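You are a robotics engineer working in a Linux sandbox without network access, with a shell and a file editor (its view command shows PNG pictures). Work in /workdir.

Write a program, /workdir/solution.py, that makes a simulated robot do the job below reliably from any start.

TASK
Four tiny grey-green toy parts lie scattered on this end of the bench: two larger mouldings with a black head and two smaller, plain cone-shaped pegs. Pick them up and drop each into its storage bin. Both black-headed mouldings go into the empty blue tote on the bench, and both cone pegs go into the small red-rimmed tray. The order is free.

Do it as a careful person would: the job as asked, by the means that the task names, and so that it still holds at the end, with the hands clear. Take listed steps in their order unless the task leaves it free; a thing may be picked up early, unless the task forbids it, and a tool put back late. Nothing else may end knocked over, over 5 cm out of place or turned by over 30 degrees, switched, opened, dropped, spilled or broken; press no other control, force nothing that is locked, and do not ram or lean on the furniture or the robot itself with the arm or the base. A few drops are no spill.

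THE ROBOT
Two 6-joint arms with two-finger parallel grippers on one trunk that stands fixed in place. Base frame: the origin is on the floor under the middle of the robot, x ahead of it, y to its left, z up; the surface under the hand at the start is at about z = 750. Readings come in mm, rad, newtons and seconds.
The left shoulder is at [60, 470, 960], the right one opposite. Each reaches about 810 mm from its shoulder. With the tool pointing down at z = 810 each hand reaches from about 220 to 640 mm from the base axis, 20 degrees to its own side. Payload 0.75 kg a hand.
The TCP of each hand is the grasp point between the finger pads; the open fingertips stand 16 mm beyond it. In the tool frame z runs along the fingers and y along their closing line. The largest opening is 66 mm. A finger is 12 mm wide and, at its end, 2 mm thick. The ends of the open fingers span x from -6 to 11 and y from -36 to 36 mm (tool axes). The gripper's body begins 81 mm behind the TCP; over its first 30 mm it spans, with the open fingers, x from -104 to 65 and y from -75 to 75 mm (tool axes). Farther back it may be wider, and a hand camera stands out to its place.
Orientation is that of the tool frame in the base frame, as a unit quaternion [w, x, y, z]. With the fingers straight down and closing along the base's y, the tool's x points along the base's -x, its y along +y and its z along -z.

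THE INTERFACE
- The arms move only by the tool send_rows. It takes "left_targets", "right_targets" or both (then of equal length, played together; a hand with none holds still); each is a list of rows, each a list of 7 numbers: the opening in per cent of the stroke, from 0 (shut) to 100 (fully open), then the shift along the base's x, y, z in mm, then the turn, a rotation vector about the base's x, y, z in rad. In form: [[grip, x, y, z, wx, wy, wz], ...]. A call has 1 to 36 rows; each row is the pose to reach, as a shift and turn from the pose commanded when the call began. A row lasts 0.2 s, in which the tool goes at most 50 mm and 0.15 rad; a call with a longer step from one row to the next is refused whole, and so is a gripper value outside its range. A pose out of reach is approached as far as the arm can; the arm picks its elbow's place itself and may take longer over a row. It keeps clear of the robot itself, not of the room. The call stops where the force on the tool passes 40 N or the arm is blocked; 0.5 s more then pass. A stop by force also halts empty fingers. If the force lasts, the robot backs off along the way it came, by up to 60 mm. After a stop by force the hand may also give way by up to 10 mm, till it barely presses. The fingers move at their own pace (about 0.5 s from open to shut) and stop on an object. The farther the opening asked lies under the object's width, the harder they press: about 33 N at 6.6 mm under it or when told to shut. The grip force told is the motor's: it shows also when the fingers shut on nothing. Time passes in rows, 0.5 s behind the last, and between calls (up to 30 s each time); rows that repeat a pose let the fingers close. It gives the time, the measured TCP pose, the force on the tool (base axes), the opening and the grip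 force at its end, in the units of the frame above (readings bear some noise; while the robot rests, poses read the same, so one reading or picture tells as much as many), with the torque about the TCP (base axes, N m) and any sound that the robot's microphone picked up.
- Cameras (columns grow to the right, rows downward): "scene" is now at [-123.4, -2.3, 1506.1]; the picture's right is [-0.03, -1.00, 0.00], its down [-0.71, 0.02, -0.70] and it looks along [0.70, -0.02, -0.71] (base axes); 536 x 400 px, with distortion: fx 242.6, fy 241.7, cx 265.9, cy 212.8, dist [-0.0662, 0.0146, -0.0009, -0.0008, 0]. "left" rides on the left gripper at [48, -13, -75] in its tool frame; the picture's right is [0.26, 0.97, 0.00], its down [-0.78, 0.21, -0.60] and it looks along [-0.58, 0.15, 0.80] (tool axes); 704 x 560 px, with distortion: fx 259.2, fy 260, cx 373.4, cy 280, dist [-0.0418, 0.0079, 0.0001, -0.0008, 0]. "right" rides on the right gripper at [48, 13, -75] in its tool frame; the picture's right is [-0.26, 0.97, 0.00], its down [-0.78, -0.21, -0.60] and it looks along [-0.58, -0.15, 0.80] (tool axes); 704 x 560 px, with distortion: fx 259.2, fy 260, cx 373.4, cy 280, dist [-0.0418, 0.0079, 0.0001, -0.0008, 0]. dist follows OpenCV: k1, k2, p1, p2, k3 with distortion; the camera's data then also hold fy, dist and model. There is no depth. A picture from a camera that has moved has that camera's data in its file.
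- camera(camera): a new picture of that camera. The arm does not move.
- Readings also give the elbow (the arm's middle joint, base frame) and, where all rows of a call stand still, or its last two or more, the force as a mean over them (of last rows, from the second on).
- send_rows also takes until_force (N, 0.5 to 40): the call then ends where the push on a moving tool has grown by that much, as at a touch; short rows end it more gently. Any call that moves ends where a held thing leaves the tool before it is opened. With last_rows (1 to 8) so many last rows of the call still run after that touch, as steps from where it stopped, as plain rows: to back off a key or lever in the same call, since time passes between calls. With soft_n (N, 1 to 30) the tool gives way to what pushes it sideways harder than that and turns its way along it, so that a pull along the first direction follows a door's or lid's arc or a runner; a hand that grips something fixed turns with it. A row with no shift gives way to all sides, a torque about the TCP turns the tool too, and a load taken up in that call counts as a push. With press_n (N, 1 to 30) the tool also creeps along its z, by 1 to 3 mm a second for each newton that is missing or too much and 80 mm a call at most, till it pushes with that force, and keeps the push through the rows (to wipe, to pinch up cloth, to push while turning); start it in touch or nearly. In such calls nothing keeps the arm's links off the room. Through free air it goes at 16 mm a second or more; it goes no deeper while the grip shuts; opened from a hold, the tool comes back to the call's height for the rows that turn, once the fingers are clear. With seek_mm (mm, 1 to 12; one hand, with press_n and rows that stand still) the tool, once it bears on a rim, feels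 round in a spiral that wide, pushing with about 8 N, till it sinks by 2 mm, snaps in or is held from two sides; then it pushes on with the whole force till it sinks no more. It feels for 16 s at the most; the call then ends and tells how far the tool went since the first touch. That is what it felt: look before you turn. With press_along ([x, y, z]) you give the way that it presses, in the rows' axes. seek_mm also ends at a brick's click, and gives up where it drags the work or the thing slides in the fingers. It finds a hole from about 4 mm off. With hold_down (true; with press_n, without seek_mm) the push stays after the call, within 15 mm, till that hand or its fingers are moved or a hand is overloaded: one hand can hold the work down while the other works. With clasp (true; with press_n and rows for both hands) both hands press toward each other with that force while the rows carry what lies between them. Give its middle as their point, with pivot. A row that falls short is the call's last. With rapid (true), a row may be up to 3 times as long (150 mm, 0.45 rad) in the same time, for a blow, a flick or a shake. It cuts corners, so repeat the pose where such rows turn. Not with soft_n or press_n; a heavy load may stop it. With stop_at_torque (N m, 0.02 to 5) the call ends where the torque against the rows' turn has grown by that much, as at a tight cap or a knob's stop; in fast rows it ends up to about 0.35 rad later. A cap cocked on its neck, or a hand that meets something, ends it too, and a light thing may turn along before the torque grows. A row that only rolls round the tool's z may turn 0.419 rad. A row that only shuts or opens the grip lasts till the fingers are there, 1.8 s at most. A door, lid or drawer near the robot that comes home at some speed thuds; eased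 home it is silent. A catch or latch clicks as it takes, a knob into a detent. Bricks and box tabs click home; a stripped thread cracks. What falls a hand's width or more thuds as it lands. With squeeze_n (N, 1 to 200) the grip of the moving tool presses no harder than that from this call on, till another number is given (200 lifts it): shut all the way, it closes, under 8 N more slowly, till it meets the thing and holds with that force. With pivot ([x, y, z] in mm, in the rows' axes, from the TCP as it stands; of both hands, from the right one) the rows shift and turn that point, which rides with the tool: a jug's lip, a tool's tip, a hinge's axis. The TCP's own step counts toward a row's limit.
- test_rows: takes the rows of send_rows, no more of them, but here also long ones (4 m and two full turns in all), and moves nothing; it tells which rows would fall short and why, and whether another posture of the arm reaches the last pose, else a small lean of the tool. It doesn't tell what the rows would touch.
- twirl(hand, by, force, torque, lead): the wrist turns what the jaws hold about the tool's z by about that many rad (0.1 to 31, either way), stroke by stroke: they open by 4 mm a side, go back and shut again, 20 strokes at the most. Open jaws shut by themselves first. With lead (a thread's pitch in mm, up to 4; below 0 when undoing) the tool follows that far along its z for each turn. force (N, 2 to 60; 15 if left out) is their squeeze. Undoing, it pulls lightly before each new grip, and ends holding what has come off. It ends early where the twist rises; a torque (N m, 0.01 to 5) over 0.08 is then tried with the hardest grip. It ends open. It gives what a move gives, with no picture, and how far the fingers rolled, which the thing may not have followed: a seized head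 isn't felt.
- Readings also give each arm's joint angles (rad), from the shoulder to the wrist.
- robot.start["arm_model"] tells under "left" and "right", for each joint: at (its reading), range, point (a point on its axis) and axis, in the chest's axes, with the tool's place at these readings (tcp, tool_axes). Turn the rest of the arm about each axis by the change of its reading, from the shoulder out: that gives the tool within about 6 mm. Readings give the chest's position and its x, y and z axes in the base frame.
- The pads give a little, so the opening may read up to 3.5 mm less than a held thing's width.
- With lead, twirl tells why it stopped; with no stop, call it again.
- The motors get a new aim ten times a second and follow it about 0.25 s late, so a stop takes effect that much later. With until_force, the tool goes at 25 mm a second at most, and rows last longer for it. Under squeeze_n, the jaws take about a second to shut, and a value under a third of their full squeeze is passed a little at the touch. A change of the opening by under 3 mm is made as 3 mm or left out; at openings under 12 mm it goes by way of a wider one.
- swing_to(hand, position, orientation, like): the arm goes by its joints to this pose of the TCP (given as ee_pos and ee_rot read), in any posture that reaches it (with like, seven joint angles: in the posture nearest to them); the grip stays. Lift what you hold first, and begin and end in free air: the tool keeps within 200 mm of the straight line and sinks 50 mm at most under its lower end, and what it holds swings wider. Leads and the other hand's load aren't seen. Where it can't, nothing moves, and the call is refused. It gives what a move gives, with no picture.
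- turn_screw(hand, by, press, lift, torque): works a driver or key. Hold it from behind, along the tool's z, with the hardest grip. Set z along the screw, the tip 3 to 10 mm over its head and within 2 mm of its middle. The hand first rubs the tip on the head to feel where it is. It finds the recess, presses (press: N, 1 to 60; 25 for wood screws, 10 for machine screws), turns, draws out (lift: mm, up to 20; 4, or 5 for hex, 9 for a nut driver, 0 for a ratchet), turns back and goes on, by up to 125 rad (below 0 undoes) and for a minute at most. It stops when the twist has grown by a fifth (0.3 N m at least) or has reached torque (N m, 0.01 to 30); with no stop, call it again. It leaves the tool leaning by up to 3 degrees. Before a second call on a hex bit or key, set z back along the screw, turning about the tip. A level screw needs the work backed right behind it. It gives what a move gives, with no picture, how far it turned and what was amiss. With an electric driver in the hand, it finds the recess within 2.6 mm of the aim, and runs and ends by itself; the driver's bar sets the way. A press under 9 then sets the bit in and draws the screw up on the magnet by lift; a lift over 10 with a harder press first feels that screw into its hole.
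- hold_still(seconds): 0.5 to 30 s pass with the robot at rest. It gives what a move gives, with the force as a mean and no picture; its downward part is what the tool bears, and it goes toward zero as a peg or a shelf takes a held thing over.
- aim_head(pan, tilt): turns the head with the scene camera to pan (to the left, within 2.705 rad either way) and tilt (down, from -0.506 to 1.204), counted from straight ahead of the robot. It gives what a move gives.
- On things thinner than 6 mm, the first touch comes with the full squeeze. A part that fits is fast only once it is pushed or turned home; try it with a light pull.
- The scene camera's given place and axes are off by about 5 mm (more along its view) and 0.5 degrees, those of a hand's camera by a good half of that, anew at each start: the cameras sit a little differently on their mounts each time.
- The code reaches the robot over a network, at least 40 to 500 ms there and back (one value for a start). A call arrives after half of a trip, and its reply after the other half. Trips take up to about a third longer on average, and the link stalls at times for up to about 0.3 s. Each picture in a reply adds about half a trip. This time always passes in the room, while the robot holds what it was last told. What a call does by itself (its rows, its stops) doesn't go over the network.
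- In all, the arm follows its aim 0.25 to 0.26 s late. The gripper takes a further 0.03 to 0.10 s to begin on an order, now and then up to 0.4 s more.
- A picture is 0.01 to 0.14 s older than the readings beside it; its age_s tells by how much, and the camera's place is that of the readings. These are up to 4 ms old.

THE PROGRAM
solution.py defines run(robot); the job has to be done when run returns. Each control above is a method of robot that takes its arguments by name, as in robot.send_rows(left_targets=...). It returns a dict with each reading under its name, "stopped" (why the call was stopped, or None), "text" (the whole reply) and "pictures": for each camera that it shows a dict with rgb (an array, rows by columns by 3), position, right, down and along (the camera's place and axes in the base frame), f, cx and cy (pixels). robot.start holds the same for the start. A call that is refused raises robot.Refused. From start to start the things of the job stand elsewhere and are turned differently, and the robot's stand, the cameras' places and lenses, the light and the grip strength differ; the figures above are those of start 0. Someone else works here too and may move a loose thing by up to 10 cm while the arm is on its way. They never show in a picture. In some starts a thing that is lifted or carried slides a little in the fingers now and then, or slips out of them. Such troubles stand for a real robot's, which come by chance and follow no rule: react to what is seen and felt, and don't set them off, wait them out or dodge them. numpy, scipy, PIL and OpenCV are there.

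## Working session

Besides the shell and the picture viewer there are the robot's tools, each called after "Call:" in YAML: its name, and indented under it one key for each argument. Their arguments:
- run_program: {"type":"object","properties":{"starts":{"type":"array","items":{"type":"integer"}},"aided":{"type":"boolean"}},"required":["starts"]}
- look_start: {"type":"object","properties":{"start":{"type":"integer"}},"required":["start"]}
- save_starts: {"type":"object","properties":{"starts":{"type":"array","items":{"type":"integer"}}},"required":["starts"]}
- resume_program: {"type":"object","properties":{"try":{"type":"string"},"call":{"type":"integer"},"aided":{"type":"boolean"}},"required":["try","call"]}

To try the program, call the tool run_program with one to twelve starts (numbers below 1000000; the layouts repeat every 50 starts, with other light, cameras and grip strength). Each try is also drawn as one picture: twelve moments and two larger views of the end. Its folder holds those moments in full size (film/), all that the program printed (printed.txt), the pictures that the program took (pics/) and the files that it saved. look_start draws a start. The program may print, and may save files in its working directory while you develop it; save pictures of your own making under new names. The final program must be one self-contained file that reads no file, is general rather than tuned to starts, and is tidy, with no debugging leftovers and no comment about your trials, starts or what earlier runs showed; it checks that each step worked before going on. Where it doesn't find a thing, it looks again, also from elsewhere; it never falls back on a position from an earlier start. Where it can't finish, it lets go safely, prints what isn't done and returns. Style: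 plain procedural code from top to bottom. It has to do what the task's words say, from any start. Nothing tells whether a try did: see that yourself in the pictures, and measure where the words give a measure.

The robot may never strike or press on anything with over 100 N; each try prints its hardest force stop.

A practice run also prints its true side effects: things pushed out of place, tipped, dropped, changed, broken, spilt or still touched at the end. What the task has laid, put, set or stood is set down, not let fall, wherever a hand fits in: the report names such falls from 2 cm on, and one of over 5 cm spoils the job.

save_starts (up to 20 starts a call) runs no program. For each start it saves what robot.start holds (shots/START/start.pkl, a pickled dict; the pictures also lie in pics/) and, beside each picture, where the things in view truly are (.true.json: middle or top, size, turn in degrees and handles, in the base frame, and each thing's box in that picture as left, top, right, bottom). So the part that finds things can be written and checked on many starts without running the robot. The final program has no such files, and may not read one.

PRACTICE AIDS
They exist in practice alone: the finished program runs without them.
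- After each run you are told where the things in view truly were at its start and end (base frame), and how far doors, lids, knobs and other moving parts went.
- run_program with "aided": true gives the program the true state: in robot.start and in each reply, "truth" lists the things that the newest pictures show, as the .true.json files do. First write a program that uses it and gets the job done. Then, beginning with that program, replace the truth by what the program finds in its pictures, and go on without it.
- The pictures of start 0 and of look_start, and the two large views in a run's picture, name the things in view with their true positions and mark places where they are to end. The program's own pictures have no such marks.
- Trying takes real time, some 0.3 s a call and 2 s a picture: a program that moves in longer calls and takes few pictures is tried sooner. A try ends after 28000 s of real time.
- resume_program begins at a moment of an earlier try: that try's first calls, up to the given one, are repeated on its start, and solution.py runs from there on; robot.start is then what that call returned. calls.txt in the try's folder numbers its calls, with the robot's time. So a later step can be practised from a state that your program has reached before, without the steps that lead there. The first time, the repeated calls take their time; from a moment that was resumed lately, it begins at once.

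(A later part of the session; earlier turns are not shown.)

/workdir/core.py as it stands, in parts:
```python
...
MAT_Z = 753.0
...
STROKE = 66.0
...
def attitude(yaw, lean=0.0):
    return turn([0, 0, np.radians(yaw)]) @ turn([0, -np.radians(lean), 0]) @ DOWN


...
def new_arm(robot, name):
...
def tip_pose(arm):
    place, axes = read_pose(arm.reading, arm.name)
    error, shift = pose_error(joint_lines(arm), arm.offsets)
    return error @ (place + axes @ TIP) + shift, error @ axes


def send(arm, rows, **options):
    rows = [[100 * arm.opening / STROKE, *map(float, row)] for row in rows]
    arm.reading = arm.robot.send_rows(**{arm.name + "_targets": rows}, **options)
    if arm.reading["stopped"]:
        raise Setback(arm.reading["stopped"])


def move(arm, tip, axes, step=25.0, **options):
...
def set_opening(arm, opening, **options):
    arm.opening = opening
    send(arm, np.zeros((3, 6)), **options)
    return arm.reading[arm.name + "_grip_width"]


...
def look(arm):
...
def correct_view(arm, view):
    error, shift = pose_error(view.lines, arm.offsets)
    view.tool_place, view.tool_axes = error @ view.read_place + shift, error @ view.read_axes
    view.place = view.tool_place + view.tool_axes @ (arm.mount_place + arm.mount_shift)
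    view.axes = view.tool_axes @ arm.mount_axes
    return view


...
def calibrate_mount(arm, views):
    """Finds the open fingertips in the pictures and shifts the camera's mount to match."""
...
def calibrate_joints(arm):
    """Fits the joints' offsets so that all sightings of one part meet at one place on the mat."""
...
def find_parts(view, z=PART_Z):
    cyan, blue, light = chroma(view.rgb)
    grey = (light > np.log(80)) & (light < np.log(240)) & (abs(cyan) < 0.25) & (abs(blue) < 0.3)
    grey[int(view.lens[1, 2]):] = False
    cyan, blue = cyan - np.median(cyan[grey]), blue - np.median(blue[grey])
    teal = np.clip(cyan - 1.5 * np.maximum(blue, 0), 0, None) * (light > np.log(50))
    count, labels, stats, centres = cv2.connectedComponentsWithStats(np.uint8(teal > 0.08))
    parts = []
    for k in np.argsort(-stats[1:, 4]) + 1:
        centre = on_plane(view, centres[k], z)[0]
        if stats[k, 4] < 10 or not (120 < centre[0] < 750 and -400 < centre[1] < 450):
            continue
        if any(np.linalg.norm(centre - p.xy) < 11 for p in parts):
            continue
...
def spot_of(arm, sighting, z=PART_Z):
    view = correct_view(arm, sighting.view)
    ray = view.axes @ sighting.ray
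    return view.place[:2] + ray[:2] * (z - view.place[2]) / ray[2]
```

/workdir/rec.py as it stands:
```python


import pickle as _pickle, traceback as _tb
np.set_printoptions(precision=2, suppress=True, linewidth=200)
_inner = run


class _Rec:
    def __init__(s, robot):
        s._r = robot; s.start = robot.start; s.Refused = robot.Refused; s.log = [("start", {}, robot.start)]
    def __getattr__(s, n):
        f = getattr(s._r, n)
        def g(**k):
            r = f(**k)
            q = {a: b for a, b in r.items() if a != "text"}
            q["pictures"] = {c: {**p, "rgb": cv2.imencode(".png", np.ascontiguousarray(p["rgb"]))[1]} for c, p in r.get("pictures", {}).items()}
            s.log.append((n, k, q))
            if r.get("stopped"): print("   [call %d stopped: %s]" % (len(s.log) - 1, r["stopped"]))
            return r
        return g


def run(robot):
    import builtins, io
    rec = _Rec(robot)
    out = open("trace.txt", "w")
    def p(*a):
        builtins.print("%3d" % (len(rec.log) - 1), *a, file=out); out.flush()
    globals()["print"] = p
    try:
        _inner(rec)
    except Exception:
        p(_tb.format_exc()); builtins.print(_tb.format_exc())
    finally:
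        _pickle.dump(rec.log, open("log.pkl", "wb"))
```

View /workdir/v.png

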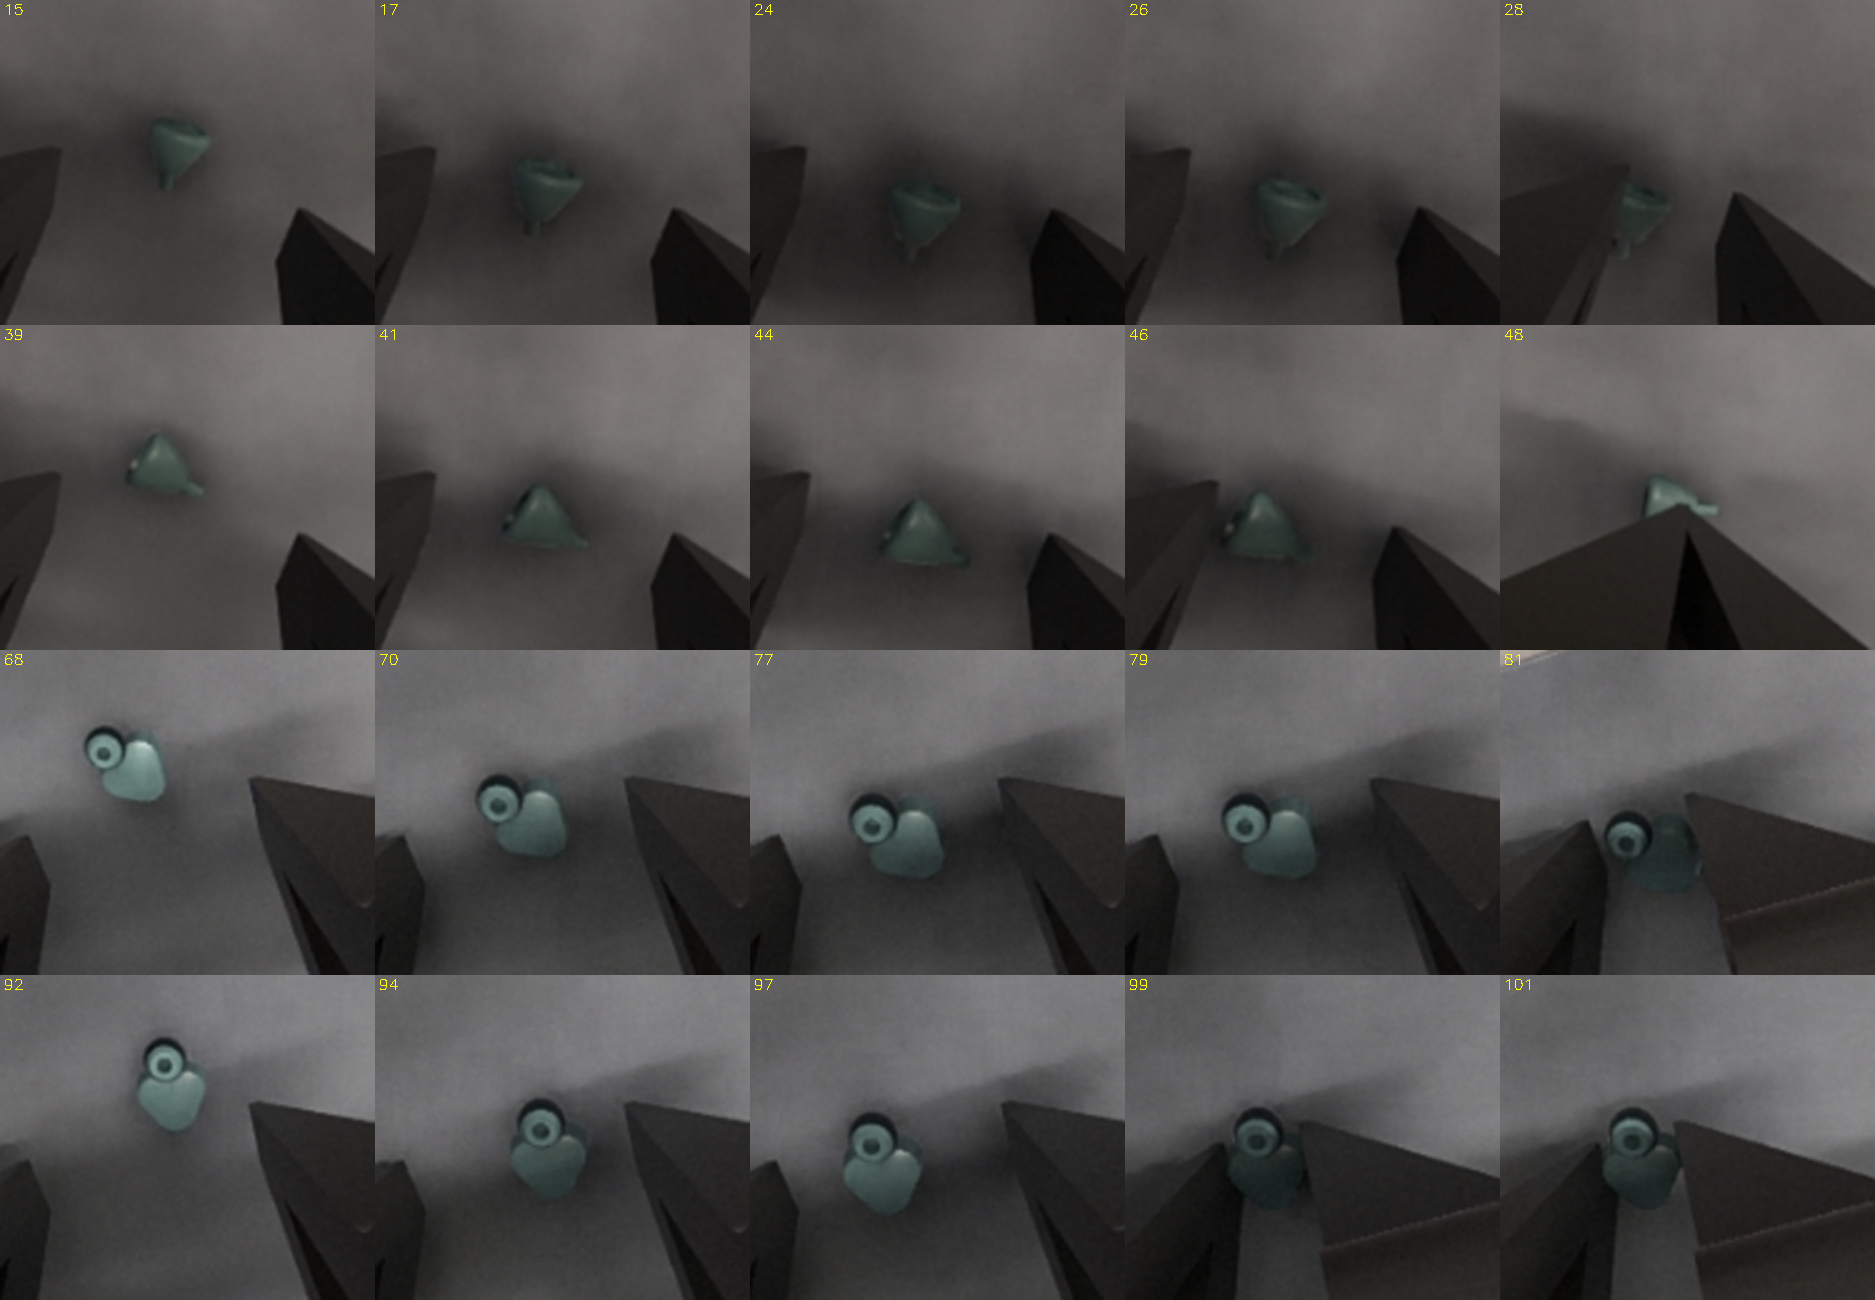

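```bash
cd /workdir; sed -i 's/(light > np.log(50))/(light > np.log(34))/' core.py; cat > exp2.py <<'E'


def status(arm, tag):
    tip, axes = tip_pose(arm)
    r = arm.reading
    print(tag, "tip", tip.round(1), "F", r.get(arm.name + "_mean force"), "w", r[arm.name + "_grip_width"], "ff", r[arm.name + "_finger_force"])


def touch_down(arm):
    lag, log = 0, []
    for _ in range(14):
        before = tip_pose(arm)[0][2]
        send(arm, [[0, 0, -1.2, 0, 0, 0]] * 3)
        z = tip_pose(arm)[0][2]
        lag = max(0, lag + 1.2 - (before - z)) if before - z < 0.7 else 0
        log.append("%.1f/%.1f" % (z, arm.reading[arm.name + "_mean force"][2]))
        if lag > 1.5: break
    print("touch", *log)


def run(robot):
    truth = robot.start["truth"]
    rng = np.random.default_rng(int(robot.start["left_ee_pos"][0] * 10))
    tote = np.array([t["centre"] for t in truth if "tote" in t["name"]][0])
    things = [t for t in truth if t["name"][:4] in ("blac", "cone")]
    arms = {n: new_arm(robot, n) for n in ("left", "right")}
    move(arms["right"], np.array([270, -330, 960.]), attitude(0))
    def true_thing(xy):
        T = [t for t in robot.log[-1][2]["truth"] if t["name"][:4] in ("blac", "cone")]
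        return min(T, key=lambda t: np.linalg.norm(t["centre"][:2] - xy))
    for name in ("left", "right"):
        arm = arms[name]
        cy = tote[1] + (280 if name == "left" else 10)
        views, tracks = [], []
        for dx, dy, z, yaw in ((-200, 0, 960, 0), (-160, -50, 900, 30), (-200, 40, 865, -30)):
            move(arm, np.array([tote[0] + dx, cy + dy, z]), attitude(yaw))
            views.append(look(arm))
        calibrate_mount(arm, views)
        for view in views:
            for s in find_parts(correct_view(arm, view)):
                d = [np.linalg.norm(spot_of(arm, t[-1]) - s.xy) for t in tracks]
                if d and min(d) < 22: tracks[int(np.argmin(d))].append(s)
                else: tracks.append([s]); arm.tracks.append(tracks[-1])
            calibrate_joints(arm)
        todo = [t for t in things if (name == "left") == ("cone" in t["name"]) and np.hypot(*(np.array(t["centre"]) - arm.shoulder)[:2]) < 545 and (t["centre"][0] < tote[0] - 170 or name == "left")]
        for n, thing in enumerate(todo):
          xy = np.array(thing["centre"][:2])
          for rel in rng.permutation([0, 30, 65, 90, -65] if name == "left" else [0, 45, 90, 135]):
            yaw = (thing["yaw"] + rel + 90) % 180 - 90
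            axes = attitude(np.clip(yaw, -86, 86))
            arm.opening = 32
            track = []; arm.tracks.append(track)
            squeeze = int(rng.choice([10, 18, 30]))
            try:
                for h in (70, 28, 11):
                    move(arm, np.r_[xy, MAT_Z + h], axes)
                    s = min(find_parts(look(arm)), key=lambda s: np.linalg.norm(s.xy - xy))
                    if h > 20: track.append(s); calibrate_joints(arm)
                    xy = spot_of(arm, s)
                thing = true_thing(xy)
                move(arm, np.r_[xy, MAT_Z + 5], axes)
                touch_down(arm)
                err = axes.T @ np.r_[xy - tip_pose(arm)[0][:2], 0]
                set_opening(arm, 0, squeeze_n=squeeze); status(arm, "shut")
                w0 = arm.reading[name + "_grip_width"]
                send(arm, [[0, 0, 6 * i, 0, 0, 0] for i in range(1, 9)])
                w1 = arm.reading[name + "_grip_width"]
                move(arm, np.r_[xy + [-20, 30], MAT_Z + 40], axes)
                move(arm, np.r_[xy, MAT_Z + 30], axes)
                w2 = arm.reading[name + "_grip_width"]
                look(arm); after = true_thing(xy)
                print("TRIAL", thing["name"][:4], "tilt", thing["tilt"], "rel", (round(yaw - thing["yaw"]) + 90) % 180 - 90, "sq", squeeze, "err", err[:2], "w", w0, w1, w2, "after", after["centre"][2], after["tilt"], (round(yaw - after["yaw"]) + 90) % 180 - 90)
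                if w2 > 2:
                    move(arm, np.r_[xy, MAT_Z + 12], axes, step=8); move(arm, np.r_[xy, MAT_Z + 4], axes)
                    set_opening(arm, 30)
            except Setback as e:
                print("TRIAL setback", e)
            arm.opening = 32
            move(arm, np.r_[tip_pose(arm)[0][:2], MAT_Z + 90], axes)
            look(arm); thing = true_thing(xy); xy = np.array(thing["centre"][:2])
            if xy[0] > tote[0] - 160 and name == "right": break
        arm.opening = STROKE
        move(arm, np.array([270, 330 if name == "left" else -330, 960.]), attitude(0))
E
cat core.py exp2.py rec.py > solution.py
```

```text
(no output)
```

Call:
run_program:
  starts: [3,10,4]
  aided: true

```text
start 3: the program ran to its end; ended at 487 s after 368 calls; force stops 0; side effects: body was dropped, not set down; picture: runs/006_start3/film.png
truly, at the start (base frame, mm): black-headed moulding middle [286.0, 5.0, 757.0], turned -150.0 degrees; empty blue tote middle [526.0, -79.0, 786.0], turned -90.0 degrees; black-headed moulding middle [302.0, -62.0, 757.0], turned 174.0 degrees; cone peg middle [323.0, 180.0, 755.0], turned -90.0 degrees; small red tray middle [501.0, 212.0, 763.0], turned -90.0 degrees; cone peg middle [308.0, 254.0, 755.0], turned -20.0 degrees; red stop button of the right fume booth middle [458.0, 548.0, 985.0], slid to -0.0 (shut 0.0, open 4.0); green start button of the right fume booth middle [458.0, 554.0, 898.0], slid to -0.0 (shut 0.0, open 4.0); fan speed knob of the right fume booth middle [455.0, 548.0, 820.0], turned to 0.0 degrees (shut 0.0, open 120.0)
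truly, at the end (base frame, mm): black-headed moulding middle [41.0, 216.0, 50.0], turned 144.0 degrees; empty blue tote middle [526.0, -79.0, 786.0], turned -90.0 degrees; black-headed moulding middle [313.0, -66.0, 757.0], turned -158.0 degrees; small red tray middle [501.0, 212.0, 763.0], turned -90.0 degrees; cone peg middle [325.0, 240.0, 755.0], turned -126.0 degrees
truly, parts that move: red stop button of the right fume booth slides from 0 (shut) to 4 (open) mm: -0 at the start, -0 to -0 on the way, -0 at the end; green start button of the right fume booth slides from 0 (shut) to 4 (open) mm: -0 at the start, -0 to -0 on the way, -0 at the end; fan speed knob of the right fume booth turns from 0 (shut) to 120 (open) degrees: 0 at the start, 0 to 0 on the way, 0 at the end

start 10: the program ran to its end; ended at 376 s after 271 calls; force stops 3, the hardest at 40 N; side effects: none; picture: runs/006_start10/film.png
truly, at the start (base frame, mm): black-headed moulding middle [364.0, -74.0, 757.0], turned 20.0 degrees; empty blue tote middle [526.0, -79.0, 786.0], turned -90.0 degrees; black-headed moulding middle [335.0, -36.0, 757.0], turned -173.0 degrees; cone peg middle [323.0, 180.0, 755.0], turned -90.0 degrees; small red tray middle [501.0, 213.0, 763.0], turned -90.0 degrees; cone peg middle [308.0, 254.0, 755.0], turned -20.0 degrees; red stop button of the right fume booth middle [458.0, 548.0, 985.0], slid to -0.0 (shut 0.0, open 4.0); green start button of the right fume booth middle [458.0, 554.0, 898.0], slid to -0.0 (shut 0.0, open 4.0); fan speed knob of the right fume booth middle [455.0, 548.0, 820.0], turned to 0.0 degrees (shut 0.0, open 120.0)
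truly, at the end (base frame, mm): black-headed moulding middle [364.0, -74.0, 757.0], turned 20.0 degrees; empty blue tote middle [526.0, -79.0, 786.0], turned -90.0 degrees; black-headed moulding middle [335.0, -38.0, 757.0], turned -171.0 degrees; cone peg middle [377.0, 297.0, 755.0], turned -71.0 degrees; small red tray middle [501.0, 212.0, 763.0], turned -90.0 degrees; cone peg middle [303.0, 312.0, 755.0], turned -31.0 degrees; fan speed knob of the right fume booth middle [455.0, 548.0, 820.0], turned to 0.0 degrees (shut 0.0, open 120.0)
truly, parts that move: red stop button of the right fume booth slides from 0 (shut) to 4 (open) mm: -0 at the start, -0 to -0 on the way, -0 at the end; green start button of the right fume booth slides from 0 (shut) to 4 (open) mm: -0 at the start, -0 to -0 on the way, -0 at the end; fan speed knob of the right fume booth turns from 0 (shut) to 120 (open) degrees: 0 at the start, 0 to 0 on the way, 0 at the end

start 4: the program ran to its end; ended at 304 s after 271 calls; force stops 2, the hardest at 40 N; side effects: peg on the floor; peg on the floor; picture: runs/006_start4/film.png
truly, at the start (base frame, mm): black-headed moulding middle [334.0, -71.0, 757.0], turned 146.0 degrees; empty blue tote middle [576.0, -79.0, 786.0], turned -90.0 degrees; black-headed moulding middle [445.0, -64.0, 757.0], turned -3.0 degrees; cone peg middle [373.0, 180.0, 755.0], turned -90.0 degrees; small red tray middle [551.0, 212.0, 763.0], turned -90.0 degrees; cone peg middle [358.0, 254.0, 755.0], turned -20.0 degrees; red stop button of the right fume booth middle [508.0, 548.0, 985.0], slid to -0.0 (shut 0.0, open 4.0); green start button of the right fume booth middle [508.0, 554.0, 898.0], slid to -0.0 (shut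 0.0, open 4.0); fan speed knob of the right fume booth middle [505.0, 548.0, 820.0], turned to 0.0 degrees (shut 0.0, open 120.0)
truly, at the end (base frame, mm): black-headed moulding middle [337.0, -69.0, 757.0], turned 139.0 degrees; empty blue tote middle [576.0, -79.0, 786.0], turned -90.0 degrees; black-headed moulding middle [445.0, -64.0, 757.0], turned -3.0 degrees; small red tray middle [551.0, 212.0, 763.0], turned -90.0 degrees; green start button of the right fume booth middle [508.0, 554.0, 898.0], slid to -0.0 (shut 0.0, open 4.0)
truly, parts that move: red stop button of the right fume booth slides from 0 (shut) to 4 (open) mm: -0 at the start, -0 to -0 on the way, -0 at the end; green start button of the right fume booth slides from 0 (shut) to 4 (open) mm: -0 at the start, -0 to -0 on the way, -0 at the end; fan speed knob of the right fume booth turns from 0 (shut) to 120 (open) degrees: 0 at the start, 0 to 0 on the way, 0 at the end
```

```bash
cd /workdir; for s in 3 10 4; do echo "== $s"; grep -v -E "joints|mount| shut" runs/006_start$s/trace.txt | cut -c1-200; done
```

```text
== 3
 17 touch 755.1/5.6 755.0/8.9 755.0/12.0
 22 TRIAL cone tilt 82 rel -90 sq 18 err [-2.63 -1.32] w 4.4 4.4 4.4 after 796.0 66 -8
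 38 touch 756.5/6.0 754.9/6.8 754.9/8.8 754.9/13.1
 43 TRIAL cone tilt 82 rel 0 sq 10 err [-0.33  0.44] w 4.6 4.6 4.6 after 799.0 172 1
 58 touch 755.5/5.1 754.8/5.2 754.8/7.4
 63 TRIAL cone tilt 82 rel 65 sq 30 err [ 1.1  -0.53] w 2.8 2.8 2.8 after 805.0 50 43
 78 touch 755.2/5.2 755.1/7.1 755.1/10.3
 83 TRIAL cone tilt 82 rel 30 sq 18 err [-2.9   0.63] w 6.2 6.2 6.2 after 799.0 133 39
 99 touch 755.8/5.0 755.0/6.8 755.0/8.2 755.0/12.5
104 TRIAL cone tilt 82 rel -65 sq 10 err [-0.18 -1.04] w 23.5 9.0 9.0 after 794.0 87 -72
121 touch 757.0/5.6 755.7/6.1 754.9/8.8 754.9/12.1 754.9/15.5
126 TRIAL cone tilt 82 rel 65 sq 10 err [0.42 0.98] w 31.7 3.2 0.0 after 755.0 82 65
139 touch 756.5/6.1 755.6/5.9 755.1/8.7 755.1/11.9
144 TRIAL cone tilt 82 rel 0 sq 18 err [-0.85 -0.36] w 4.1 4.4 4.4 after 794.0 180 0
160 touch 756.7/5.5 755.0/7.5 754.9/9.2 754.9/12.5
165 TRIAL cone tilt 180 rel 30 sq 18 err [-0.33 -1.35] w 6.0 5.8 5.8 after 794.0 178 28
180 touch 755.2/5.9 755.2/7.6 755.1/11.4
185 TRIAL cone tilt 180 rel -90 sq 18 err [ 1.4  -2.18] w 9.2 9.2 9.2 after 794.0 178 89
201 touch 756.7/6.3 755.0/6.6 754.6/13.1 754.6/16.1
206 TRIAL cone tilt 180 rel -65 sq 30 err [-1.27  1.54] w 4.1 4.1 4.1 after 797.0 168 1
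228 touch 756.1/4.7 755.7/6.3 755.6/9.2
233 TRIAL blac tilt 0 rel 0 sq 18 err [0.57 0.79] w 12.0 12.0 12.0 after 777.0 1 1
247 touch 755.7/6.1 755.8/7.6
249    [call 249 stopped: stopped in row 2 (right hand): the held thing left the tool; the commanded pose is now the measured one]
249 TRIAL setback stopped in row 2 (right hand): the held thing left the tool; the commanded pose is now the measured one
260 touch 755.8/7.0 755.8/9.9
265 TRIAL blac tilt 0 rel -90 sq 30 err [-3.02 -0.95] w 16.1 16.1 16.1 after 783.0 1 -89
279 touch 756.2/8.4 756.2/10.1
284 TRIAL blac tilt 0 rel 45 sq 10 err [-2.08  2.33] w 12.0 11.5 11.5 after 785.0 1 30
298 touch 756.3/6.2 756.2/7.8
303 TRIAL blac tilt 0 rel -60 sq 18 err [2.16 0.63] w 15.4 15.4 15.4 after 786.0 0 -58
317 touch 756.2/6.2 756.2/8.3
322 TRIAL blac tilt 0 rel -90 sq 10 err [ 3.92 -1.31] w 16.6 16.6 16.6 after 789.0 1 -90
336 touch 756.2/7.7 756.2/9.5
341 TRIAL blac tilt 0 rel 45 sq 18 err [-3.33  1.04] w 11.3 11.3 11.3 after 788.0 1 27
357 touch 757.3/4.9 756.2/6.3 756.2/8.8 756.2/8.0
362 TRIAL blac tilt 0 rel 0 sq 18 err [0.32 3.19] w 12.0 12.0 12.0 after 784.0 0 3
== 10
 16 touch 754.6/9.5 754.6/12.6
 21 TRIAL cone tilt 82 rel -90 sq 18 err [-3.62 -3.51] w 6.1 6.1 6.1 after 795.0 77 75
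 35 touch 754.3/6.6 754.3/8.6
 40 TRIAL cone tilt 82 rel 0 sq 18 err [-4.26  2.48] w 12.3 12.3 12.3 after 794.0 83 2
 55 touch 754.8/5.7 754.3/7.0 754.3/10.2
 57    [call 57 stopped: stopped in row 8 (left hand): the held thing left the tool; the commanded pose is now the measured one]
 57 TRIAL setback stopped in row 8 (left hand): the held thing left the tool; the commanded pose is now the measured one
 71 touch 757.0/5.4 755.5/5.8 754.4/6.4 754.4/10.7 754.4/12.7
 72    [call 72 stopped: stopped in row 1 (left hand): the force on the tool passed its limit at 40 N (the readings are from after the stop); the commanded pose is now the measured one]
 72 TRIAL setback stopped in row 1 (left hand): the force on the tool passed its limit at 40 N (the readings are from after the stop); the commanded pose is now the measured one
 83 touch 755.9/5.4 755.9/5.3
 88 TRIAL cone tilt 82 rel -65 sq 10 err [ 2.04 -2.84] w 0.0 0.0 0.0 after 755.0 82 -82
102 touch 756.1/6.0 754.7/6.3 753.9/7.3 753.8/10.2 753.8/14.2
103    [call 103 stopped: stopped in row 1 (left hand): the force on the tool passed its limit at 40 N (the readings are from after the stop); the commanded pose is now the measured one]
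103 TRIAL setback stopped in row 1 (left hand): the force on the tool passed its limit at 40 N (the readings are from after the stop); the commanded pose is now the measured one
118 touch 757.5/6.3 756.7/6.7 754.7/6.2 753.6/8.5 753.6/12.1 753.7/15.0
123 TRIAL cone tilt 82 rel 30 sq 10 err [ 0.4  -0.79] w 25.1 0.0 0.0 after 755.0 82 -57
138 touch 755.6/6.1 755.0/6.3 754.2/6.2 753.3/7.1 753.3/11.2 753.3/14.8
139    [call 139 stopped: stopped in row 1 (left hand): the force on the tool passed its limit at 40 N (the readings are from after the stop); the commanded pose is now the measured one]
139 TRIAL setback stopped in row 1 (left hand): the force on the tool passed its limit at 40 N (the readings are from after the stop); the commanded pose is now the measured one
152 touch 755.0/5.9 753.2/6.8 753.2/9.9 753.1/15.3
157 TRIAL cone tilt 82 rel 0 sq 10 err [-3.66  0.58] w 12.7 12.7 12.7 after 793.0 86 3
174 touch 756.5/5.9 754.8/6.0 753.7/6.0 753.3/7.7 753.2/11.0
179 TRIAL cone tilt 82 rel 65 sq 30 err [-2.15 -1.95] w 5.3 5.1 5.3 after 802.0 102 69
203 touch 756.6/4.7 754.9/4.8 753.9/4.8 753.7/5.6 753.7/6.7
208 TRIAL blac tilt 0 rel 45 sq 10 err [1.65 0.99] w 11.6 11.4 11.4 after 783.0 1 24
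222 touch 757.4/4.3 757.3/4.4
227 TRIAL blac tilt 0 rel -45 sq 10 err [ 1.18 -1.35] w 11.6 11.6 11.6 after 780.0 1 -26
241 touch 753.8/4.5 753.8/5.7
246 TRIAL blac tilt 0 rel -90 sq 10 err [2.31 1.87] w 16.5 16.5 16.5 after 782.0 0 -90
260 touch 753.8/4.2 753.7/6.1
265 TRIAL blac tilt 0 rel 0 sq 18 err [-2.54  2.28] w 12.0 12.0 12.0 after 781.0 0 0
== 4
 18 touch 756.1/5.4 754.3/5.5 754.0/7.7 754.0/11.6
 23 TRIAL cone tilt 82 rel 0 sq 10 err [-1.15  0.09] w 12.9 12.5 12.5 after 794.0 86 -4
 38 touch 755.1/4.9 754.4/6.8 754.3/10.7
 43 TRIAL cone tilt 82 rel -90 sq 30 err [-0.37 -2.16] w 8.6 8.2 8.2 after 795.0 85 88
 60 touch 756.8/5.2 755.3/5.0 755.0/5.4 754.4/8.4 754.3/11.1
 65 TRIAL cone tilt 82 rel 65 sq 30 err [ 0.08 -0.94] w 2.7 2.7 2.7 after 806.0 63 -53
 81 touch 755.0/5.1 754.7/5.5 754.0/7.3 754.0/8.4
 86 TRIAL cone tilt 82 rel -65 sq 18 err [-1.26 -0.62] w 0.0 0.0 0.0 after 755.0 82 -5
101 touch 758.6/4.9 757.1/5.1 756.3/5.3 754.2/4.8 754.0/7.5 754.0/9.1
106 TRIAL cone tilt 82 rel 30 sq 30 err [ 1.34 -0.47] w 0.0 0.0 0.0 after 755.0 82 29
118 touch 754.8/5.3 754.3/5.4 754.2/6.9
123 TRIAL cone tilt 82 rel 65 sq 18 err [-0.24 -2.6 ] w 0.0 0.0 0.0 after 755.0 82 -88
137 touch 757.0/6.5 756.1/6.5 754.0/7.2 753.4/8.9 753.4/11.9
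138    [call 138 stopped: stopped in row 1 (left hand): the force on the tool passed its limit at 40 N (the readings are from after the stop); the commanded pose is now the measured one]
138 TRIAL setback stopped in row 1 (left hand): the force on the tool passed its limit at 40 N (the readings are from after the stop); the commanded pose is now the measured one
151 touch 810.6/10.6 807.3/9.4 807.5/9.5 807.5/10.5
156 TRIAL blac tilt 0 rel -62 sq 18 err [-50.81   6.8 ] w 0.4 0.4 0.4 after 757.0 0 -62
167 touch 821.3/7.9 821.5/8.2
172 TRIAL blac tilt 0 rel 30 sq 30 err [ -8.33 -51.63] w 0.0 0.0 0.0 after 757.0 0 30
179    [call 179 stopped: stopped in row 3 (left hand): the force on the tool passed its limit at 40 N (the readings are from after the stop); the commanded pose is now the measured one]
179 TRIAL setback stopped in row 3 (left hand): the force on the tool passed its limit at 40 N (the readings are from after the stop); the commanded pose is now the measured one
197 touch 755.1/6.6 755.0/9.2
202 TRIAL blac tilt 0 rel -90 sq 30 err [-3.76 -0.4 ] w 16.0 16.0 16.0 after 783.0 2 -89
218 touch 756.2/4.8 755.7/4.6 755.2/5.8 755.2/7.8
223 TRIAL blac tilt 0 rel 45 sq 10 err [-0.02  0.92] w 11.3 11.7 11.3 after 781.0 0 34
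239 touch 756.8/4.5 755.2/5.4 755.3/7.7 755.3/9.0
244 TRIAL blac tilt 0 rel -45 sq 30 err [0.56 1.88] w 10.9 10.9 10.9 after 783.0 0 -25
260 touch 756.4/5.1 755.2/5.4 755.3/6.1 755.3/9.0
265 TRIAL blac tilt 0 rel 0 sq 10 err [ 0.35 -1.16] w 12.1 12.1 12.1 after 784.0 1 1
```

```bash
cd /workdir && ls && cat core.py
```

```text
an1.py
an2.py
an3.py
an4.py
an5.py
bins0.py
closeup.py
col.py
core.py
crops.py
det0.py
exp1.py
exp2.py
kin.py
pics
rec.py
runs
sheet.py
shots
solution.py
start0
summ.py
summ.txt
tips.py
v.png
v2.png
from types import SimpleNamespace

import cv2
import numpy as np
from scipy.optimize import least_squares
from scipy.spatial.transform import Rotation

MAT_Z = 753.0
PART_Z = 756.5
CARRY_Z = 865.0
STROKE = 66.0
TIP = np.array([3.5, 0.0, 15.5])
TIP_CORNER = np.array([8.5, 0.0, 15.5])
WRIST = np.array([0.0, 0.0, -200.0])
DOWN = np.diag([-1.0, 1.0, -1.0])
UP = np.array([0.0, 0.0, 1.0])
PATCH_MM = 0.25
PATCH_PX = 160


class Setback(Exception):
    """A step did not work out."""


def turn(vector):
    return Rotation.from_rotvec(vector).as_matrix()


def attitude(yaw, lean=0.0):
    return turn([0, 0, np.radians(yaw)]) @ turn([0, -np.radians(lean), 0]) @ DOWN


def read_pose(reading, name):
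    w, x, y, z = reading[name + "_ee_rot"]
    return np.array(reading[name + "_ee_pos"], float), Rotation.from_quat([x, y, z, w]).as_matrix()


def camera_axes(picture):
    return Rotation.from_matrix(np.array([picture["right"], picture["down"], picture["along"]]).T).as_matrix()


def new_arm(robot, name):
    picture = robot.start["pictures"][name]
    place, axes = read_pose(robot.start, name)
    model = robot.start["arm_model"][name]
    chest = np.array(robot.start["chest position"])
    return SimpleNamespace(
        robot=robot, name=name, model=model, chest=chest, shoulder=chest + model["point"][1],
        reading=robot.start, opening=STROKE,
        mount_place=axes.T @ (picture["position"] - place), mount_axes=axes.T @ camera_axes(picture),
        mount_shift=np.zeros(3), offsets=np.zeros(6), tracks=[])


def joint_lines(arm):
    """A point on each joint's axis and its direction, in the base frame."""
    lines, axes, origin = [], np.eye(3), arm.chest
    for at, point, axis, angle in zip(arm.model["at"], np.array(arm.model["point"]), np.array(arm.model["axis"]),
                                      arm.reading[arm.name + "_joint angles"]):
        if axis.any():
            lines.append([origin + axes @ point, axes @ axis])
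            step = turn(axis * (angle - at))
            origin, axes = origin + axes @ (point - step @ point), axes @ step
    return np.array(lines)


def pose_error(lines, offsets):
    """The rigid motion (turn, shift) from a read pose to the true one."""
    axes, shift = np.eye(3), np.zeros(3)
    for j in reversed(range(6)):
        point, step = lines[..., j, 0, :], turn(lines[..., j, 1, :] * offsets[j])
        axes, shift = step @ axes, point + (step @ (shift - point)[..., None])[..., 0]
    return axes, shift


def tip_pose(arm):
    place, axes = read_pose(arm.reading, arm.name)
    error, shift = pose_error(joint_lines(arm), arm.offsets)
    return error @ (place + axes @ TIP) + shift, error @ axes


def send(arm, rows, **options):
    rows = [[100 * arm.opening / STROKE, *map(float, row)] for row in rows]
    arm.reading = arm.robot.send_rows(**{arm.name + "_targets": rows}, **options)
    if arm.reading["stopped"]:
        raise Setback(arm.reading["stopped"])


def move(arm, tip, axes, step=25.0, **options):
    place, now = read_pose(arm.reading, arm.name)
    error, shift = pose_error(joint_lines(arm), arm.offsets)
    axes, tip = error.T @ axes, error.T @ (tip - shift)
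    way = np.r_[tip - axes @ TIP - place, Rotation.from_matrix(axes @ now.T).as_rotvec()]
    count = int(min(34, np.ceil(max(np.linalg.norm(way[:3]) / step, np.linalg.norm(way[3:]) / 0.1, 1))))
    send(arm, [way * min(1, i / count) for i in range(1, count + 2)], **options)


def set_opening(arm, opening, **options):
    arm.opening = opening
    send(arm, np.zeros((3, 6)), **options)
    return arm.reading[arm.name + "_grip_width"]


def take_view(robot, camera):
    picture = robot.camera(camera=camera)["pictures"][camera]
    lens = np.array([[picture["f"], 0, picture["cx"]], [0, picture.get("fy", picture["f"]), picture["cy"]], [0, 0, 1]])
    return SimpleNamespace(rgb=picture["rgb"], lens=lens, dist=np.array(picture.get("dist", np.zeros(5)), float),
                           place=np.array(picture["position"], float), axes=camera_axes(picture))


def look(arm):
    view = take_view(arm.robot, arm.name)
    view.lines = joint_lines(arm)
    view.width = arm.reading[arm.name + "_grip_width"]
    view.read_axes = view.axes @ arm.mount_axes.T
    view.read_place = view.place - view.read_axes @ arm.mount_place
    return correct_view(arm, view)


def correct_view(arm, view):
    error, shift = pose_error(view.lines, arm.offsets)
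    view.tool_place, view.tool_axes = error @ view.read_place + shift, error @ view.read_axes
    view.place = view.tool_place + view.tool_axes @ (arm.mount_place + arm.mount_shift)
    view.axes = view.tool_axes @ arm.mount_axes
    return view


def project(view, points):
    local = (np.reshape(points, (-1, 3)) - view.place) @ view.axes
    x, y = (local[:, :2] / np.maximum(local[:, 2:], 1e-3)).T
    k1, k2, p1, p2, k3 = view.dist
    r = x * x + y * y
    gain = 1 + r * (k1 + r * (k2 + r * k3))
    bent = np.c_[x * gain + 2 * p1 * x * y + p2 * (r + 2 * x * x), y * gain + p1 * (r + 2 * y * y) + 2 * p2 * x * y]
    return bent * np.diag(view.lens)[:2] + view.lens[:2, 2]


def project_tool(view, points):
    return project(view, view.tool_place + np.reshape(points, (-1, 3)) @ view.tool_axes.T)


def on_plane(view, pixels, z):
    flat = cv2.undistortPoints(np.reshape(pixels, (-1, 1, 2)).astype(float), view.lens, view.dist)[:, 0]
    rays = np.c_[flat, np.ones(len(flat))] @ view.axes.T
    return view.place[:2] + rays[:, :2] * (z - view.place[2]) / np.minimum(rays[:, 2:], -1e-6)


def calibrate_mount(arm, views):
    """Finds the open fingertips in the pictures and shifts the camera's mount to match."""
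    view = views[-1]
    light = cv2.GaussianBlur(np.mean([v.rgb.max(2) for v in views], 0), (0, 0), 0.6)
    corners = np.array([TIP_CORNER + [0, side * view.width / 2, 0] for side in (-1, 1)])
    found = []
    for corner in corners:
        pixel, shank = project_tool(view, [corner, [0, corner[1], -15]])
        left, top = np.round(pixel).astype(int) - 28
        window = cv2.resize(light[top:top + 57, left:left + 57], None, fx=4, fy=4, interpolation=cv2.INTER_CUBIC)
        dark, bright = np.percentile(window, [5, 70])
        finger = cv2.morphologyEx(np.uint8(window < 0.55 * dark + 0.45 * bright), cv2.MORPH_OPEN, np.ones((5, 5)))
        _, labels, stats, _ = cv2.connectedComponentsWithStats(finger)
        points = (np.argwhere(labels == 1 + stats[1:, 4].argmax())[:, ::-1] + 0.5) / 4 - 0.5 + [left, top]
        found.append(points[(points @ (pixel - shank)).argmax()])
    fit = least_squares(lambda shift: (project_tool(view, corners - shift) - found).ravel(), np.zeros(3))
    print("mount", arm.name, fit.x, fit.fun)
    if np.linalg.norm(fit.fun) > 2.5 or np.abs(arm.mount_shift + fit.x).max() > 10:
        return False
    arm.mount_shift = arm.mount_shift + fit.x
    return True


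def calibrate_joints(arm):
    """Fits the joints' offsets so that all sightings of one part meet at one place on the mat."""
    tracks = [track for track in arm.tracks if len(track) > 1]
    if not tracks:
        return
    sightings = [s for track in tracks for s in track]
    owner = np.repeat(np.arange(len(tracks)), [len(track) for track in tracks])
    lines = np.array([s.view.lines for s in sightings])
    origins = np.array([s.view.read_place + s.view.read_axes @ (arm.mount_place + arm.mount_shift) for s in sightings])
    rays = np.array([s.view.read_axes @ arm.mount_axes @ s.ray for s in sightings])
    spread = np.radians([1.0, 0.8, 0.8, 3.0, 2.0, 3.0])

    def misfit(x):
        error, shift = pose_error(lines, x * spread)
        origin, ray = (error @ origins[..., None])[..., 0] + shift, (error @ rays[..., None])[..., 0]
        depth = (PART_Z - origin[:, 2]) / ray[:, 2]
        spots = origin[:, :2] + ray[:, :2] * depth[:, None]
        weights = 1 / (0.8 + 0.004 * depth / -ray[:, 2])
        means = np.array([np.average(spots[owner == k], 0, weights[owner == k] ** 2) for k in range(len(tracks))])
        return np.r_[((spots - means[owner]) * weights[:, None]).ravel(), x]

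    fit = least_squares(misfit, arm.offsets / spread, loss="soft_l1")
    arm.offsets = fit.x * spread
    print("joints", arm.name, np.degrees(arm.offsets).round(1), len(sightings), fit.fun[:-6].std().round(2))


def chroma(rgb):
    logs = np.log(cv2.GaussianBlur(rgb.astype(np.float32), (0, 0), 0.7) + 12)
    return logs[..., 1] - logs[..., 0], logs[..., 2] - logs[..., 1], logs[..., 1]


def top_view(view, image, centre, z):
    steps = (np.arange(PATCH_PX) - PATCH_PX / 2) * PATCH_MM
    x, y = np.meshgrid(centre[0] + steps, centre[1] + steps)
    pixels = project(view, np.dstack([x, y, np.full_like(x, z)])).astype(np.float32)
    return cv2.remap(image, pixels.reshape(PATCH_PX, PATCH_PX, 2), None, cv2.INTER_CUBIC, borderMode=cv2.BORDER_REPLICATE)


def find_parts(view, z=PART_Z):
    cyan, blue, light = chroma(view.rgb)
    grey = (light > np.log(80)) & (light < np.log(240)) & (abs(cyan) < 0.25) & (abs(blue) < 0.3)
    grey[int(view.lens[1, 2]):] = False
    cyan, blue = cyan - np.median(cyan[grey]), blue - np.median(blue[grey])
    teal = np.clip(cyan - 1.5 * np.maximum(blue, 0), 0, None) * (light > np.log(34))
    count, labels, stats, centres = cv2.connectedComponentsWithStats(np.uint8(teal > 0.08))
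    parts = []
    for k in np.argsort(-stats[1:, 4]) + 1:
        centre = on_plane(view, centres[k], z)[0]
        if stats[k, 4] < 10 or not (120 < centre[0] < 750 and -400 < centre[1] < 450):
            continue
        if any(np.linalg.norm(centre - p.xy) < 11 for p in parts):
            continue
        patch = top_view(view, teal.astype(np.float32), centre, z)
        near = np.hypot(*np.indices(patch.shape) - PATCH_PX / 2) * PATCH_MM < 14
        ground, peak = np.median(patch[~near]), np.percentile(patch[near], 97)
        mask = np.uint8((patch > ground + 0.45 * (peak - ground)) & near)
        mask = cv2.morphologyEx(mask, cv2.MORPH_OPEN, np.ones((4, 4)))
        area = mask.sum() * PATCH_MM ** 2
        if peak - ground < 0.07 or not 35 < area < 330:
            continue
        hull = cv2.convexHull(cv2.findNonZero(mask))
        moments = cv2.moments(hull)
        if moments["m00"] * PATCH_MM ** 2 > 1.7 * area or min(cv2.minAreaRect(hull)[1]) * PATCH_MM < 5:
            continue
        middle = np.array([moments["m10"], moments["m01"]]) / moments["m00"]
        xy = centre + (middle - PATCH_PX / 2) * PATCH_MM
        ray = (np.r_[xy, z] - view.place) @ view.axes
        parts.append(SimpleNamespace(view=view, xy=xy, outline=(hull[:, 0] - middle) * PATCH_MM, area=area,
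                                     ray=ray / np.linalg.norm(ray), contrast=peak - ground))
    return parts


def spot_of(arm, sighting, z=PART_Z):
    view = correct_view(arm, sighting.view)
    ray = view.axes @ sighting.ray
    return view.place[:2] + ray[:2] * (z - view.place[2]) / ray[2]
```

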